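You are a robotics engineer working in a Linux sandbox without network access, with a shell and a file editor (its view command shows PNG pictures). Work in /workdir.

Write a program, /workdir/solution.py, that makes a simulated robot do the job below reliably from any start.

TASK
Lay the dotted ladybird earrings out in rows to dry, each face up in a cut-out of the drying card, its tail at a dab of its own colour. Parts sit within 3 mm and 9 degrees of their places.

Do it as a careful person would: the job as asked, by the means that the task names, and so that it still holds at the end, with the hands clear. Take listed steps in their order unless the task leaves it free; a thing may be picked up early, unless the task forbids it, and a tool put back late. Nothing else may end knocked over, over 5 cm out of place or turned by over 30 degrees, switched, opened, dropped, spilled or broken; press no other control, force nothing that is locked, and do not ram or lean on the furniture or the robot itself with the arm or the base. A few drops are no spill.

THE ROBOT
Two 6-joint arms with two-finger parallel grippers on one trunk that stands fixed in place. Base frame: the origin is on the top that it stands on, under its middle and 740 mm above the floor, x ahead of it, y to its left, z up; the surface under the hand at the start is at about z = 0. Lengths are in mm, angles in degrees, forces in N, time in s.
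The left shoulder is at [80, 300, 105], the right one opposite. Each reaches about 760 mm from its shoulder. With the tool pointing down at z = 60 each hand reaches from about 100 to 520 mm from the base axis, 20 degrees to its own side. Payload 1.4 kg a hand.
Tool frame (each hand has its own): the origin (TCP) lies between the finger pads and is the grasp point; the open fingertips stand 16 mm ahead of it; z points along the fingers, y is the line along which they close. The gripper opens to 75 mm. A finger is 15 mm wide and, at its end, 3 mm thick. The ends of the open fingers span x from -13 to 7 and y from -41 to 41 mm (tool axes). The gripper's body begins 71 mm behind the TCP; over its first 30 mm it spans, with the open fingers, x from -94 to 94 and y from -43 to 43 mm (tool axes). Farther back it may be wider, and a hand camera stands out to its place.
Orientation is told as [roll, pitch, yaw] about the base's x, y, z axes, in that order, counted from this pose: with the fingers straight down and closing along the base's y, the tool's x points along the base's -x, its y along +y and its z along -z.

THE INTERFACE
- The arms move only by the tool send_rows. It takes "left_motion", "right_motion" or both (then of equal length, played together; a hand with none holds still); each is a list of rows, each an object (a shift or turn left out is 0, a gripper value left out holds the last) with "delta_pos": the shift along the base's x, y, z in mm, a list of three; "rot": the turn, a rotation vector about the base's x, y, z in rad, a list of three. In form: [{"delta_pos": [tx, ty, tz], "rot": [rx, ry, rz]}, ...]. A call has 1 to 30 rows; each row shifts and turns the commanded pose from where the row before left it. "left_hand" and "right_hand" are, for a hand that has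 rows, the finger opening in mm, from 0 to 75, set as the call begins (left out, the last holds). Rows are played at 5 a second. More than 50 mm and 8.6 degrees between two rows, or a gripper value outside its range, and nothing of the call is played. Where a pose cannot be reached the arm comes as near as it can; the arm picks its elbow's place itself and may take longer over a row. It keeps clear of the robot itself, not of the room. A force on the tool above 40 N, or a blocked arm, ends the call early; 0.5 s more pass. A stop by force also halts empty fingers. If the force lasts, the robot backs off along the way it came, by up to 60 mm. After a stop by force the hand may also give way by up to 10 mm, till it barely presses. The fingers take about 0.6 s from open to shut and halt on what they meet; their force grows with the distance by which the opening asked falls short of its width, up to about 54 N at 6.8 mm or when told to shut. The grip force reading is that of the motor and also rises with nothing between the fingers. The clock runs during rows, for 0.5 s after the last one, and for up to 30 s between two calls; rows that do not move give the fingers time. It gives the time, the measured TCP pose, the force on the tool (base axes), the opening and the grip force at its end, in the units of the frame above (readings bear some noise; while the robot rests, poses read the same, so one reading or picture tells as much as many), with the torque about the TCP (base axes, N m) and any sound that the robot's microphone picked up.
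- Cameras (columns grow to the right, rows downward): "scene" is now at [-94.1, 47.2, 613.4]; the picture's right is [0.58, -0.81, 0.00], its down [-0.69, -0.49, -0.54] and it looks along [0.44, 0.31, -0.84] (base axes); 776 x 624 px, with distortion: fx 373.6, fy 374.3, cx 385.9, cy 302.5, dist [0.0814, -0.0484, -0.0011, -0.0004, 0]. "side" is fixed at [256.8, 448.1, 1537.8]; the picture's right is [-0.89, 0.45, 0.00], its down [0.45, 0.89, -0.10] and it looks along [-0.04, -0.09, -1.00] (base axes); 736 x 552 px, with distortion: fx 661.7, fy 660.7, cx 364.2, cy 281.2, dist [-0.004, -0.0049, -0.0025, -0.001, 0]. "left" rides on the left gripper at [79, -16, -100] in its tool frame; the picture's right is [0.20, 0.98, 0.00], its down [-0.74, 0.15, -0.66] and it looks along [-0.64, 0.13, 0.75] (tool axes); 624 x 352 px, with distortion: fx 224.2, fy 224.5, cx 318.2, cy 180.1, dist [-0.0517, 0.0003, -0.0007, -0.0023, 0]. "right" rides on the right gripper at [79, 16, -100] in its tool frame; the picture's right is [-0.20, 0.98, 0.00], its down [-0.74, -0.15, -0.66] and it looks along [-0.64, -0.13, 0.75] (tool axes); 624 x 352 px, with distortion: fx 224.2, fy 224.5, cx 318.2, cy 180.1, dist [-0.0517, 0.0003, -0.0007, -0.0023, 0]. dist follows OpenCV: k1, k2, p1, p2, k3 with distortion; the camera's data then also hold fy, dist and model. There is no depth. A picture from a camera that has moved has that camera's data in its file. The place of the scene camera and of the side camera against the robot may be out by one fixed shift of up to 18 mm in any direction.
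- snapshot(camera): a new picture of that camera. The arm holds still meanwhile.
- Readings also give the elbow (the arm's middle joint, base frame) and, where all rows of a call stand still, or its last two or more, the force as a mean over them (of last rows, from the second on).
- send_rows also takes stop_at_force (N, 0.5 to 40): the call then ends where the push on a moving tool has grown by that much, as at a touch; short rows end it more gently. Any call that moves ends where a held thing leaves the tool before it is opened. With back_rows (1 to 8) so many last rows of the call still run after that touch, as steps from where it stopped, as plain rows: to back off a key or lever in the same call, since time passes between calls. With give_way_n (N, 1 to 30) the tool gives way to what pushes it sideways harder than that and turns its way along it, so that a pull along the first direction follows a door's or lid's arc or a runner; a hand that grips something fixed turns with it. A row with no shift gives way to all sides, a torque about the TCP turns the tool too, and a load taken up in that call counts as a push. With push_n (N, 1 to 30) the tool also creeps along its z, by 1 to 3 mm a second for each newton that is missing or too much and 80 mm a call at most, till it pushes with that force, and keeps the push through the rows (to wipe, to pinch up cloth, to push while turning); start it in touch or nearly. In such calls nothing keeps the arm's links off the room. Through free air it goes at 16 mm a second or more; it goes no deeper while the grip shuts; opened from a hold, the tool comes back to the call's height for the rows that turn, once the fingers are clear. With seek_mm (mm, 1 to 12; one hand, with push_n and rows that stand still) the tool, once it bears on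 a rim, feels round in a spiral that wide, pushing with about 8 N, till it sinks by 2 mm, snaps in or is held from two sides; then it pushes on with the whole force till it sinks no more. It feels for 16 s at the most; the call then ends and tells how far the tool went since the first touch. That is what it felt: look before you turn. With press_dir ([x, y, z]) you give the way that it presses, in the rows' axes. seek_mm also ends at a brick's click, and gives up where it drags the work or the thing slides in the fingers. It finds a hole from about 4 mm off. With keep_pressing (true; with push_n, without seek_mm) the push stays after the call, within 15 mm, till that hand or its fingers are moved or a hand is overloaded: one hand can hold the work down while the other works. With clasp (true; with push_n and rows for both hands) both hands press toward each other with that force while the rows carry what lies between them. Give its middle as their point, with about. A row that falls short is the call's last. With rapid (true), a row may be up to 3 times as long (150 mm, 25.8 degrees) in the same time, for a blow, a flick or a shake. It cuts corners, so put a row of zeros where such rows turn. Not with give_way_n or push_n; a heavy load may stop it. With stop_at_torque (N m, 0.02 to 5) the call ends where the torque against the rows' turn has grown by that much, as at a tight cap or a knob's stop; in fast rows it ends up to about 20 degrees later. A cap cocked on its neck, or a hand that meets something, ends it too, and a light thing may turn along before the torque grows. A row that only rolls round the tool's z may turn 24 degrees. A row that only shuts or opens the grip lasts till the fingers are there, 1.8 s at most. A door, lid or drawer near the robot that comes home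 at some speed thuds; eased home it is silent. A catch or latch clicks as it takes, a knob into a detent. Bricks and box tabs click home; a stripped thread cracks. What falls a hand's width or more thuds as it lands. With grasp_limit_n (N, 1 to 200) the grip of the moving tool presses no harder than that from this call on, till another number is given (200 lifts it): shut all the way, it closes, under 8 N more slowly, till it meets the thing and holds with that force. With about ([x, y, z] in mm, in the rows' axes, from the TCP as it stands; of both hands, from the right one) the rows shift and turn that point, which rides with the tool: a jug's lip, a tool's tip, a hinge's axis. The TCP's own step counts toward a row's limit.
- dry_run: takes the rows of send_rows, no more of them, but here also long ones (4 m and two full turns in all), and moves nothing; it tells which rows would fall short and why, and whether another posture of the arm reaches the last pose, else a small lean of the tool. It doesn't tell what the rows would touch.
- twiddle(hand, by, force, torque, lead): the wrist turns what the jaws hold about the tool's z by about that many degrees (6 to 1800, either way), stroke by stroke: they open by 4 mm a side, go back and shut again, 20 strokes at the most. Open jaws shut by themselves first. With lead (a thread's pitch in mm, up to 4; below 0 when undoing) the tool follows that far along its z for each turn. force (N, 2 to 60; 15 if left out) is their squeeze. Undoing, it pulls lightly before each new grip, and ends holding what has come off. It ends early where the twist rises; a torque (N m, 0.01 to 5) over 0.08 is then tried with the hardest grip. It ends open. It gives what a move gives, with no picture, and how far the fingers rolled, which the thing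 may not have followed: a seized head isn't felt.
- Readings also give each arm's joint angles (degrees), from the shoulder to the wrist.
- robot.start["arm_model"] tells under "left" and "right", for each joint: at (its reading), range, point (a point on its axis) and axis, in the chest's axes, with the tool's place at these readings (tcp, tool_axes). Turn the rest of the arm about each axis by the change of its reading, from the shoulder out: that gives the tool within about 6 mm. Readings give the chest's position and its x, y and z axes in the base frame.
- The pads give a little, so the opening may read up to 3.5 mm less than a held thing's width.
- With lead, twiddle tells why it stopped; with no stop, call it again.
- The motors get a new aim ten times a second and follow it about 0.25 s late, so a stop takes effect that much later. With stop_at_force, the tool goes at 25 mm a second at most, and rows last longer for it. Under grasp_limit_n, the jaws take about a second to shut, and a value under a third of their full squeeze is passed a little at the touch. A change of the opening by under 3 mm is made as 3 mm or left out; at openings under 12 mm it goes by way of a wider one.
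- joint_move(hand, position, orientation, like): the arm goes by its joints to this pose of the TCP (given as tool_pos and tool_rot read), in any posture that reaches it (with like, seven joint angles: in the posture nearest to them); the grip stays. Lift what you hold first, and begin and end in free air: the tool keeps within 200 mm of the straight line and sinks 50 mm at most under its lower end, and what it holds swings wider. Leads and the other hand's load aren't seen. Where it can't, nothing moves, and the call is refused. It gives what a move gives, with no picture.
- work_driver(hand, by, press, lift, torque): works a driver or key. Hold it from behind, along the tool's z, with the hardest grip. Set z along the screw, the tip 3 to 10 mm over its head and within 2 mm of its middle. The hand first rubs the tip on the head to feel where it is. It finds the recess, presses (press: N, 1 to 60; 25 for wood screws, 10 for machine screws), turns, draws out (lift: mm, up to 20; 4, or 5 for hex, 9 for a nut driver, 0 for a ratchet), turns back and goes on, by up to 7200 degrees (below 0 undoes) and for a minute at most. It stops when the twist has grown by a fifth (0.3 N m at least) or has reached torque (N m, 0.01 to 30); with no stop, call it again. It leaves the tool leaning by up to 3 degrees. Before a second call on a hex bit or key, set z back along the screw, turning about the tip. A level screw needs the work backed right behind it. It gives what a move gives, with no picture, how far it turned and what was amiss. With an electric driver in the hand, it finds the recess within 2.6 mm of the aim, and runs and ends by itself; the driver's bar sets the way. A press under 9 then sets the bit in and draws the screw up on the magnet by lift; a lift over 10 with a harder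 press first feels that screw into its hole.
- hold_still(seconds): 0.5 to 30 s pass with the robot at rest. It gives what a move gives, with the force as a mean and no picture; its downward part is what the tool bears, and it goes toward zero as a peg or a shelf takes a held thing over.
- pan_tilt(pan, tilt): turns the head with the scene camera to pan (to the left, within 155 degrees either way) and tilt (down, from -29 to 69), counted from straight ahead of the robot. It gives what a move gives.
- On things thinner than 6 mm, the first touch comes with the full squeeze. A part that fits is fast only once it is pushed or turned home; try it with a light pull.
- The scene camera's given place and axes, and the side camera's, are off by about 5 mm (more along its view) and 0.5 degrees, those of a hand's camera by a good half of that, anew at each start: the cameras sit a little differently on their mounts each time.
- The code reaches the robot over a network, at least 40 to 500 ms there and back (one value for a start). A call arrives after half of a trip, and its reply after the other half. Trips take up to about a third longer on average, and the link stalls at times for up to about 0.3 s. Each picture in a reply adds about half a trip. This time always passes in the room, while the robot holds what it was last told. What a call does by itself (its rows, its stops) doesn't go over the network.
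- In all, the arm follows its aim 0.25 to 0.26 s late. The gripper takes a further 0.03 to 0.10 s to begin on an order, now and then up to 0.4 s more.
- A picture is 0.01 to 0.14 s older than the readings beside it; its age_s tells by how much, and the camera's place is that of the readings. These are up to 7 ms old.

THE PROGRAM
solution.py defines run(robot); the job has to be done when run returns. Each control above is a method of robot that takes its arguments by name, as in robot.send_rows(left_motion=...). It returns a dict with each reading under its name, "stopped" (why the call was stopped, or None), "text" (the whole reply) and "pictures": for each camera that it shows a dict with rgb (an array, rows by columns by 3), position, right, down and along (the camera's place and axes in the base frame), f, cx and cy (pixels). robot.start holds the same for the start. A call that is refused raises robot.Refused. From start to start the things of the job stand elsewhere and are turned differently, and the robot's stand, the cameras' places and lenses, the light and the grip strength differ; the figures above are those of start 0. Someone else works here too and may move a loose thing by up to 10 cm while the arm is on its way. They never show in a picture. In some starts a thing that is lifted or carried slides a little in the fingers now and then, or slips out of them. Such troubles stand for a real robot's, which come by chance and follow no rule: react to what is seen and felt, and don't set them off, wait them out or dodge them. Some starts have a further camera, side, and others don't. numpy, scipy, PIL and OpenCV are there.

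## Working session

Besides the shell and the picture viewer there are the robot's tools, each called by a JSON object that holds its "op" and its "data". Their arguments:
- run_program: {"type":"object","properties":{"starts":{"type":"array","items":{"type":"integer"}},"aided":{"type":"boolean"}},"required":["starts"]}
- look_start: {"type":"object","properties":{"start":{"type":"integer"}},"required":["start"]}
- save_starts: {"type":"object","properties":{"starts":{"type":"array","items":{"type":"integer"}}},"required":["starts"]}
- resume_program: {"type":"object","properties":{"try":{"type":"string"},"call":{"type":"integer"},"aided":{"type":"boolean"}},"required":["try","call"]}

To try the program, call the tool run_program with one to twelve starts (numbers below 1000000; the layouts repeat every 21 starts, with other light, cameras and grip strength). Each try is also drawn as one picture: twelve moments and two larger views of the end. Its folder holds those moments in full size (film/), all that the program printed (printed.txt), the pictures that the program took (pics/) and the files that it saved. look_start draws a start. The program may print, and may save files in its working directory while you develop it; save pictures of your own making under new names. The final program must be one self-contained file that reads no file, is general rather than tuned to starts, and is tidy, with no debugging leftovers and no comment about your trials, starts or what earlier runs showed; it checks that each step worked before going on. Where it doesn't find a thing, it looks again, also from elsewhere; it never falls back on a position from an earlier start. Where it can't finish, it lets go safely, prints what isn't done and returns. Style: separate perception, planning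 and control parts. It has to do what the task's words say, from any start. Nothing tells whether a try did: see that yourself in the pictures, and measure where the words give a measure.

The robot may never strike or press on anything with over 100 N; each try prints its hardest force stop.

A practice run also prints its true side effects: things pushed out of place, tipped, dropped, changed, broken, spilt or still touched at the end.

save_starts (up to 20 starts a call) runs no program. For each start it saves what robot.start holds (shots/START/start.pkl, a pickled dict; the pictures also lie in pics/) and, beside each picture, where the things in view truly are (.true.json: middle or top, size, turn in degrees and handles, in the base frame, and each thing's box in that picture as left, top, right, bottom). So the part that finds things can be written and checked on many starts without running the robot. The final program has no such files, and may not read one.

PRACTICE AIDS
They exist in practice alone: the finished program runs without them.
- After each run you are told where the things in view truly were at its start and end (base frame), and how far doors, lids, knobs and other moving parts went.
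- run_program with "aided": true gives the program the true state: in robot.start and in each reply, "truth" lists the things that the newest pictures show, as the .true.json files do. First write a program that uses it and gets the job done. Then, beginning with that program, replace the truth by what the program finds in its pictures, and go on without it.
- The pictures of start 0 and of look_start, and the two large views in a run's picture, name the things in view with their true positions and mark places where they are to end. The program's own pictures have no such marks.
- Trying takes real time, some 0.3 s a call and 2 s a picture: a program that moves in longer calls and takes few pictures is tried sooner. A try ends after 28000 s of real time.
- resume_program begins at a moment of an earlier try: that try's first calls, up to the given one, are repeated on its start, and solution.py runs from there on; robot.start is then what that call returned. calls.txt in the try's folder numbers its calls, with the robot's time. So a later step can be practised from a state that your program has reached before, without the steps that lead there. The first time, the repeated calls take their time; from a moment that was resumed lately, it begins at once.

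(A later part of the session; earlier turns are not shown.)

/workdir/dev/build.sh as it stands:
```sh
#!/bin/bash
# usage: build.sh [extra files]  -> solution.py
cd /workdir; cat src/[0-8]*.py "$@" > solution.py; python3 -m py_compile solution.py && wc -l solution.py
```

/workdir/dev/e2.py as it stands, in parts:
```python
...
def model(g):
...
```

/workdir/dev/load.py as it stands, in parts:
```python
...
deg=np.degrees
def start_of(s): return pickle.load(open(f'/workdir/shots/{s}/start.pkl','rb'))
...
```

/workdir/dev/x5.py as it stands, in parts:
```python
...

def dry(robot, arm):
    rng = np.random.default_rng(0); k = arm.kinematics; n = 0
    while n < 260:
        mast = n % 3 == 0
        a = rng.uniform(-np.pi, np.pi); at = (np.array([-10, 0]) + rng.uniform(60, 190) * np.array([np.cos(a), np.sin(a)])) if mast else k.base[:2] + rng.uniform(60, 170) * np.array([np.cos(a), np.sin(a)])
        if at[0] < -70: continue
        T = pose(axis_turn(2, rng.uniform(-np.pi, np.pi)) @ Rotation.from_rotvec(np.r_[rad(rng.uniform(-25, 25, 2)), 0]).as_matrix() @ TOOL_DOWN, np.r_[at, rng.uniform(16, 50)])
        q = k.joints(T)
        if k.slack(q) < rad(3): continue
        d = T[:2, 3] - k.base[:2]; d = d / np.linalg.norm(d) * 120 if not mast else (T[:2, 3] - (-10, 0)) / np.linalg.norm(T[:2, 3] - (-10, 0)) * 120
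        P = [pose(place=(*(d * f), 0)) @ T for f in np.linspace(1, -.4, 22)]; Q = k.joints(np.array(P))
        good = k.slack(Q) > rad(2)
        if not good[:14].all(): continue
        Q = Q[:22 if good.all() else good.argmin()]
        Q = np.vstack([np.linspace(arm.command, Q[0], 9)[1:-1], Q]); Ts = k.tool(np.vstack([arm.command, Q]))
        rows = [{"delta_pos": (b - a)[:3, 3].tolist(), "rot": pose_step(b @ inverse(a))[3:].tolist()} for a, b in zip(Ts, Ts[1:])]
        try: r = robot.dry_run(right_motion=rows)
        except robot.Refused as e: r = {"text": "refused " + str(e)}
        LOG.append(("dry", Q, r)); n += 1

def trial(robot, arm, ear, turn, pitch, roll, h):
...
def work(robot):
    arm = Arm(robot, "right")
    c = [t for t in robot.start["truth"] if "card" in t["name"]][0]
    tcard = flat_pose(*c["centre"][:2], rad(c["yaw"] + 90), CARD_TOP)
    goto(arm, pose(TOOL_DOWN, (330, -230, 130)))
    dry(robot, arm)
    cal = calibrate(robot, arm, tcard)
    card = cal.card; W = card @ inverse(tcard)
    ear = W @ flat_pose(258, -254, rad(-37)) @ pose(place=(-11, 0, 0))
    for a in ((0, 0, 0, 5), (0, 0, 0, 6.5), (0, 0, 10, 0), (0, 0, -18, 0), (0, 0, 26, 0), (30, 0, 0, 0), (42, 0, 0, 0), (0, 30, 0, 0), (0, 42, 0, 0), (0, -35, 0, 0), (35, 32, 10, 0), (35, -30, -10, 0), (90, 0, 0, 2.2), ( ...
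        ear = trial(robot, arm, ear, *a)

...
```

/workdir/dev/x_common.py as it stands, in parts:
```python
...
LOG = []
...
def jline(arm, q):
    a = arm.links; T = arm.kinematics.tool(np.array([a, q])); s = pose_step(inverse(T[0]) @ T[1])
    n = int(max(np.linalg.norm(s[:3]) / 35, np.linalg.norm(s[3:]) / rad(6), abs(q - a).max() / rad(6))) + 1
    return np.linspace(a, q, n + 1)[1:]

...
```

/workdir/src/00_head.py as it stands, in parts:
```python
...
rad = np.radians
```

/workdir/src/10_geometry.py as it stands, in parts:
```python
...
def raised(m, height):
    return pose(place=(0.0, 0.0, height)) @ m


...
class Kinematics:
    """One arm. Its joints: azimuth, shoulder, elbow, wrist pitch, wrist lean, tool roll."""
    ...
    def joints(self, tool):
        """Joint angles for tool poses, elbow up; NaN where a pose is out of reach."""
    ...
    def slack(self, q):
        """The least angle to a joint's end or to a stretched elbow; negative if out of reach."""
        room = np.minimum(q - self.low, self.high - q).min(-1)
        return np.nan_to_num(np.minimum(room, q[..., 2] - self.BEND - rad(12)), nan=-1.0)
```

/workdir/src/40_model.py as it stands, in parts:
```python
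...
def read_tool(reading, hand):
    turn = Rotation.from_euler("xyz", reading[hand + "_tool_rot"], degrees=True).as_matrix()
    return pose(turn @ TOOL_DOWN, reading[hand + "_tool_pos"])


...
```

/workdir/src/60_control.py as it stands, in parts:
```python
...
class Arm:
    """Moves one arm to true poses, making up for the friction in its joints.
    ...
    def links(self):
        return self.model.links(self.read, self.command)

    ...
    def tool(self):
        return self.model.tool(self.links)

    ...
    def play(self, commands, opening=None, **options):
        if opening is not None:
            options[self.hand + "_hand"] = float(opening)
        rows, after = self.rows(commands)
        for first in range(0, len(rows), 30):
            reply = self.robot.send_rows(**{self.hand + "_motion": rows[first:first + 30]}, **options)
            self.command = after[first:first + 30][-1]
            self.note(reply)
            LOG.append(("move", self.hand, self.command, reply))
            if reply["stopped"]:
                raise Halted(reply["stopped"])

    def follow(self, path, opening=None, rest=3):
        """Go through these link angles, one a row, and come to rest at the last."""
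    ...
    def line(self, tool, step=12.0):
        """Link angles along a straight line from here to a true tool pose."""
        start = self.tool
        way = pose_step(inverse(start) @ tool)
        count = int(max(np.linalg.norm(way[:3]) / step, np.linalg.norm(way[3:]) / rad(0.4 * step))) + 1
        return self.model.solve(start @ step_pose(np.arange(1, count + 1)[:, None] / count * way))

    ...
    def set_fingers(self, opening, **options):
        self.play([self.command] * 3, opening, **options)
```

View /workdir/dev/a.png

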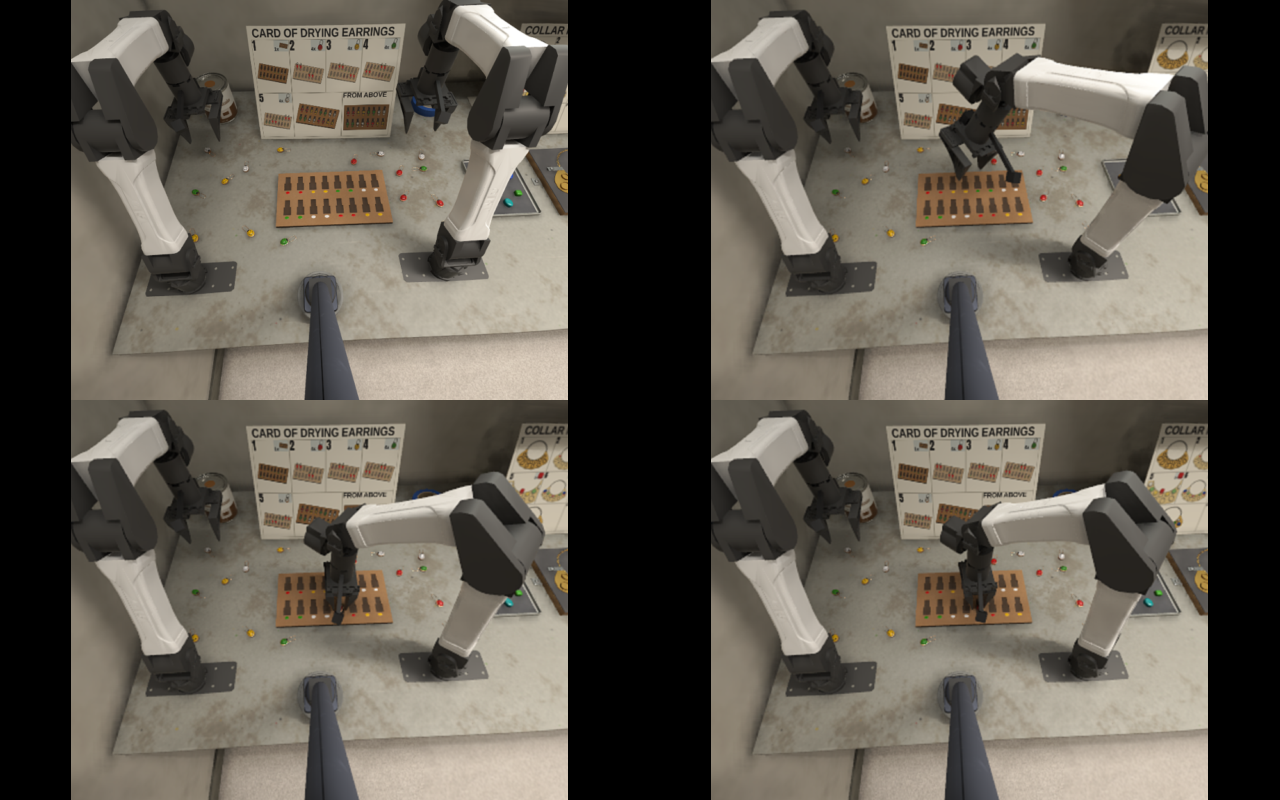

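View /workdir/dev/m0.png

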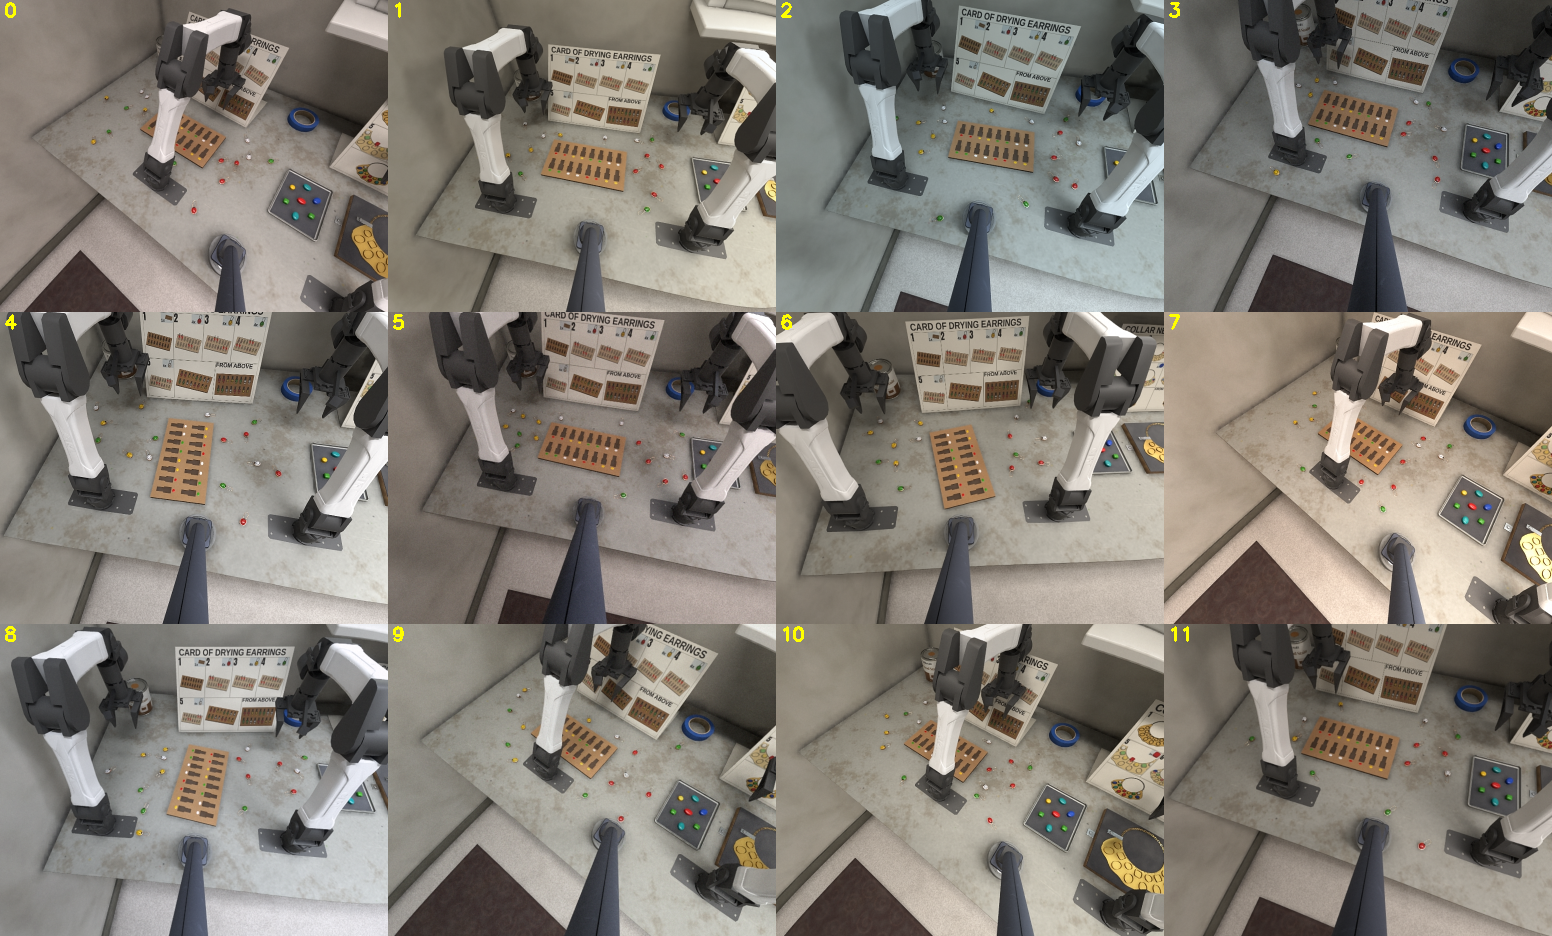

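View /workdir/dev/m1.png

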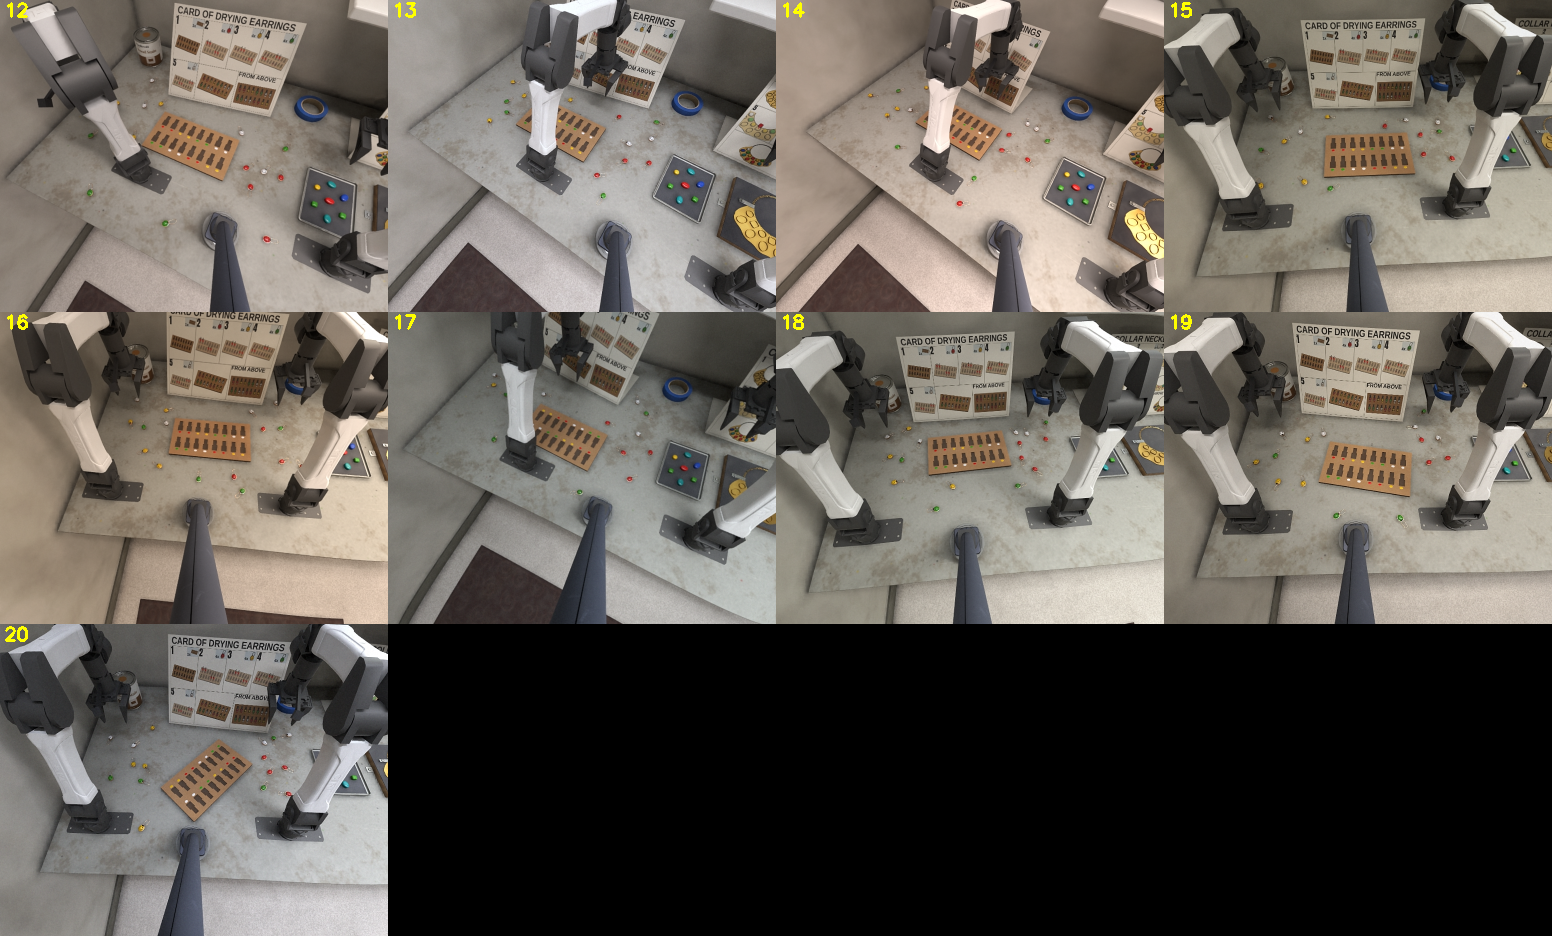

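```bash
cd /workdir; python3 - <<'E'
s=open('src/60_control.py').read()
s=s.replace('''            if reply["stopped"]:
                raise''','''            if reply["stopped"]:
                self.command = self.read
                raise''')
open('src/60_control.py','w').write(s)
s=open('dev/x5.py').read()
s=s.replace("    dry(robot, arm)\n","").replace("(0, 0, 0, 5), (0, 0, 0, 6.5), ","")
s=s.replace("        ear = trial(robot, arm, ear, *a)","""        try: ear = trial(robot, arm, ear, *a)
        except Halted as e:
            print(a, "HALT", e, arm.opening); arm.set_fingers(30); arm.follow(arm.line(raised(arm.tool, 30)))""")
s=s.replace("(90, 0, 0, 2.2), (65, 0, 0, 2.2)","(0, 25, 14, 0), (0, -25, 14, 0), (20, 0, -14, 0), (90, 0, 0, 2.2), (90, 0, 0, 1.4), (65, 0, 0, 1.8)")
open('dev/x5.py','w').write(s)
E
dev/build.sh dev/x_common.py dev/x5.py
```

```text
1010 solution.py
```

{"op": "run_program", "data": {"starts": [15], "aided": true}}

```text
start 15: the program crashed; ended at 288 s after 200 calls; force stops 0; side effects: none; picture: runs/012_start15/film.png
truly, at the start (base frame, mm): drying card middle [261.0, -48.0, 6.0], turned -90.0 degrees; red ladybird earring middle [395.0, -128.0, 5.0], turned -111.0 degrees; red ladybird earring middle [258.0, -254.0, 5.0], turned -127.0 degrees; yellow ladybird earring middle [340.0, 256.0, 5.0], turned -130.0 degrees; yellow ladybird earring middle [169.0, 320.0, 5.0], turned -61.0 degrees; green ladybird earring middle [293.0, 331.0, 5.0], turned 150.0 degrees; white ladybird earring middle [412.0, -201.0, 5.0], turned -8.0 degrees; white ladybird earring middle [445.0, 325.0, 5.0], turned 137.0 degrees; green ladybird earring middle [347.0, -317.0, 5.0], turned -6.0 degrees; green ladybird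 earring middle [141.0, 76.0, 5.0], turned -156.0 degrees; white ladybird earring middle [402.0, -337.0, 5.0], turned -106.0 degrees; white ladybird earring middle [385.0, 207.0, 5.0], turned -89.0 degrees; red ladybird earring middle [238.0, -339.0, 5.0], turned -70.0 degrees; red ladybird earring middle [345.0, -260.0, 5.0], turned -121.0 degrees; yellow ladybird earring middle [445.0, 93.0, 5.0], turned -174.0 degrees; yellow ladybird earring middle [172.0, 182.0, 5.0], turned -43.0 degrees
truly, at the end (base frame, mm): drying card middle [260.0, -43.0, 6.0], turned -91.0 degrees; red ladybird earring middle [395.0, -128.0, 5.0], turned -111.0 degrees; red ladybird earring middle [227.0, -242.0, 5.0], turned -90.0 degrees; yellow ladybird earring middle [340.0, 256.0, 5.0], turned -130.0 degrees; yellow ladybird earring middle [169.0, 320.0, 5.0], turned -61.0 degrees; green ladybird earring middle [156.0, -342.0, 5.0], turned -75.0 degrees; green ladybird earring middle [293.0, 331.0, 5.0], turned 150.0 degrees; white ladybird earring middle [412.0, -201.0, 5.0], turned -8.0 degrees; white ladybird earring middle [445.0, 325.0, 5.0], turned 137.0 degrees; green ladybird earring middle [352.0, -315.0, 5.0], turned -8.0 degrees; green ladybird earring middle [141.0, 76.0, 5.0], turned -156.0 degrees; white ladybird earring middle [402.0, -337.0, 5.0], turned -106.0 degrees; white ladybird earring middle [385.0, 207.0, 5.0], turned -89.0 degrees; red ladybird earring middle [238.0, -339.0, 5.0], turned -70.0 degrees; red ladybird earring middle [336.0, -268.0, 5.0], turned -111.0 degrees; yellow ladybird earring middle [445.0, 93.0, 5.0], turned -174.0 degrees
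0.23  0.71 -1.24]]
cal [0.81 0.58 0.51 0.69 0.6  0.62 1.02 0.79 0.18 0.74] [array([257.55, -48.52,  -0.  ])] [ 0.48  0.07 -0.52  0.16  0.66 -0.43 -1.96  0.18 -0.66  0.29 -0.25 -0.08 -0.55 -0.43 -0.1   0.53 -0.02  0.05  0.01 -0.83  0.14 -0.71  0.03 -0.98 -0.23 -0.77  0.34 -0.34]
(0, 0, 10, 0) [ 1.27 -0.33  0.74] 16.6 ear -37.0 held 37.0 -37.0 1 put [258.0, -255.0, 5.0] -37.0 0
(0, 0, -18, 0) [-0.78  0.4   1.45] 0.0 ear -36.0 held 5.0 -34.0 0 put [256.0, -258.0, 5.0] -34.0 0
(0, 0, 26, 0) [0.44 0.39 2.33] 0.0 ear -34.0 held 5.0 -41.0 0 put [261.0, -250.0, 5.0] -41.0 0
(30, 0, 0, 0) [-0.19 -1.26 -0.36] 17.5 ear -42.0 held 36.0 -41.0 0 put [262.0, -251.0, 5.0] -41.0 0
(42, 0, 0, 0) [ 0.69  0.41 -0.34] 17.7 ear -41.0 held 36.0 -36.0 0 put [264.0, -251.0, 5.0] -37.0 0
(0, 30, 0, 0) [-1.58 -0.92  0.05] 16.3 ear -36.0 held 35.0 -36.0 0 put [262.0, -253.0, 5.0] -36.0 0
(0, 42, 0, 0) [-1.61  0.03 12.38] 0.0 ear -36.0 held 5.0 -36.0 0 put [262.0, -253.0, 5.0] -36.0 0
(0, -35, 0, 0) [ 0.24  0.62 -0.01] 16.3 ear -36.0 held 32.0 -37.0 1 put [264.0, -252.0, 5.0] -37.0 0
(35, 32, 10, 0) [-0.21 -0.07  1.35] 0.0 ear -37.0 held 5.0 0.0 0 put [227.0, -242.0, 5.0] 0.0 0
(35, -30, -10, 0) [-11.58 -40.06   3.11] 0.0 ear 175.0 held 5.0 0.0 0 put [227.0, -242.0, 5.0] 0.0 0
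Traceback (most recent call last):
  File "solution.py", line 1008, in run
    work(robot)
    ~~~~^^^^^^^
  File "solution.py", line 1002, in work
    try: ear = trial(robot, arm, ear, *a)
               ~~~~~^^^^^^^^^^^^^^^^^^^^^
  File "solution.py", line 982, in trial
    goto(arm, raised(ear @ G, 25)); arm.follow(arm.line(raised(ear @ G, 4)))
                                    ~~~~~~~~~~^^^^^^^^^^^^^^^^^^^^^^^^^^^^^^
  File "solution.py", line 832, in follow
    self.play([*commands, *[commands[-1]] * rest, path[-1] + middle], opening)
    ~~~~~~~~~^^^^^^^^^^^^^^^^^^^^^^^^^^^^^^^^^^^^^^^^^^^^^^^^^^^^^^^^^^^^^^^^^
  File "solution.py", line 817, in play
    reply = self.robot.send_rows(**{self.hand + "_motion": rows[first:first + 30]}, **options)
Refused: row 1 steps farther than a row can; nothing moved
```

```bash
cd /workdir; cat > dev/x6.py <<'E'
def scene(robot, arms, tag):
    r = robot.snapshot(camera="scene")
    LOG.append(("scene", tag, r["pictures"]["scene"], r.get("truth"), [a.links for a in arms], [a.opening for a in arms]))

def work(robot):
    arms = [Arm(robot, h) for h in ("left", "right")]
    LOG.append(("start", robot.start, [a.links for a in arms]))
    for a in arms:
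        a.follow(jline(a, np.r_[a.links[0], rad([-15, 105, 90, 0, 0])]), 30)
    for pan, tilt in ((50, 58), (0, 60), (-50, 58)):
        robot.pan_tilt(pan=pan, tilt=tilt); scene(robot, arms, "fold")
    for a, s in zip(arms, (-1, 1)):
        a.follow(jline(a, np.r_[rad([s * 32, -15, 105, 90, 0, 0])]))
    for pan, tilt in ((50, 58), (-50, 58)):
        robot.pan_tilt(pan=pan, tilt=tilt); scene(robot, arms, "in")
    for a in arms:
        for roll in (-70, 70):
            a.follow(jline(a, np.r_[rad([0, -15, 105, 90, 0, roll])]))
            r = robot.snapshot(camera=a.hand); LOG.append(("hand", a.hand, r["pictures"][a.hand], r.get("truth"), a.tool, a.model.mount))
    c = [t for t in robot.start["truth"] if "card" in t["name"]][0]
    if abs(c["centre"][0] - 261) < 2 and abs(c["centre"][1] + 48) < 2:
        a = arms[1]; robot.pan_tilt(pan=-20, tilt=48)
        for q in ((35, -10, 120, 20, 0, 0), (35, -10, 120, 20, 0, 90), (35, -10, 120, 20, 0, -90), (0, -10, 100, 20, 75, 0), (0, -10, 100, 20, 75, 90), (0, -10, 100, 20, -75, 0), (60, -10, 120, -10, 0, 0), (60, -10, 120, -10, 0, -60), (60, -10, 120, -10, 0, 30)):
            for op in (30, 75):
                a.follow(jline(a, rad(q)), op); scene(robot, arms, "shape")

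def run(robot):
    try:
        work(robot)
    finally:
        pickle.dump(LOG, open("log.pkl", "wb"))
E
dev/build.sh dev/x_common.py dev/x6.py
cat > dev/t5.py <<'E'
exec(open('/workdir/dev/load.py').read())
k=Kinematics(start_of(15),'right')
for q in ((35, -10, 120, 20, 0, 0), (0, -10, 100, 20, 75, 0), (0, -10, 100, 20, -75, 0), (60, -10, 120, -10, 0, 0),(32,-15,105,90,0,0)):
    print(q,k.tool(rad(q))[:3,3],deg(k.slack(rad(q))))
print(deg(k.low),deg(k.high))
for s in range(21):
    st=start_of(s);print(s,[deg(Kinematics(st,h).joints(read_tool(st,h))).round() for h in('left','right')], 'side' in st['pictures'])
E
python3 dev/t5.py
```

```text
985 solution.py
(35, -10, 120, 20, 0, 0) [371.63 -81.79 149.24] 55.000000000000014
(0, -10, 100, 20, 75, 0) [ 373.96 -460.54  343.34] 12.999999999999993
(0, -10, 100, 20, -75, 0) [ 373.96 -139.46  343.34] 12.999999999999993
(60, -10, 120, -10, 0, 0) [286.88  92.97 252.24] 55.000000000000014
(32, -15, 105, 90, 0, 0) [ 189.22 -219.26  179.8 ] -2.0000000000000027
[-148.  -88.    2.  -88.  -88. -118.] [173. 118. 175.  88.  88. 118.]
0 [array([-1., 25., 76., 79.,  1., -1.]), array([ 1., 25., 74., 81., -1.,  1.])] True
1 [array([-1., 25., 76., 80.,  1., -1.]), array([ 1., 25., 74., 82., -1.,  1.])] True
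2 [array([-1., 25., 78., 77.,  1., -1.]), array([ 0., 25., 74., 81., -1.,  1.])] True
3 [array([-1., 25., 76., 79.,  1., -1.]), array([ 0., 25., 74., 82., -1.,  1.])] True
4 [array([-1., 25., 76., 80.,  1., -1.]), array([ 0., 26., 73., 82., -1.,  1.])] True
5 [array([-1., 25., 76., 79.,  1., -1.]), array([ 0., 25., 74., 82., -1.,  1.])] True
6 [array([-1., 25., 76., 79.,  1., -1.]), array([ 1., 25., 74., 82., -1.,  1.])] True
7 [array([-1., 25., 78., 78.,  1., -1.]), array([ 1., 26., 73., 82., -1.,  1.])] True
8 [array([-1., 25., 76., 79.,  1., -1.]), array([ 0., 25., 74., 82., -0., -1.])] True
9 [array([-1., 25., 75., 80.,  1., -1.]), array([  1.,   4., 100.,  76.,  -1.,   1.])] True
10 [array([-1., 25., 74., 82.,  1., -1.]), array([  1.,   4., 100.,  76.,  -1.,  -0.])] True
11 [array([-1., 25., 75., 80.,  1., -1.]), array([ 1., 25., 74., 82., -1.,  1.])] True
12 [array([ 59.,   2., 104.,  74.,  -0.,  58.]), array([  1.,   4., 100.,  76.,  -1.,   1.])] True
13 [array([-0., 25., 76., 79.,  1., -1.]), array([ 0., 25., 74., 82., -1.,  1.])] True
14 [array([-0., 25., 76., 79.,  1., -1.]), array([ 0., 25., 74., 81., -1.,  1.])] True
15 [array([-1., 25., 76., 79.,  1., -1.]), array([ 1., 25., 74., 81., -1.,  1.])] True
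16 [array([-1., 25., 76., 79.,  1., -1.]), array([ 0., 25., 74., 82., -1.,  1.])] True
17 [array([-0., 25., 76., 79.,  1., -1.]), array([ 1., 25., 74., 81., -1.,  1.])] True
18 [array([-0., 25., 76., 79.,  1., -1.]), array([ 1., 25., 74., 82., -1.,  1.])] True
19 [array([-1., 25., 76., 79.,  1., -1.]), array([ 1., 25., 74., 81., -1.,  1.])] True
20 [array([-1., 25., 76., 79.,  1., -1.]), array([ 1., 25., 74., 82., -1.,  1.])] True
```

```bash
cd /workdir; sed -i 's/-15, 105, 90/-20, 110, 82/g' dev/x6.py; dev/build.sh dev/x_common.py dev/x6.py
```

```text
985 solution.py
```

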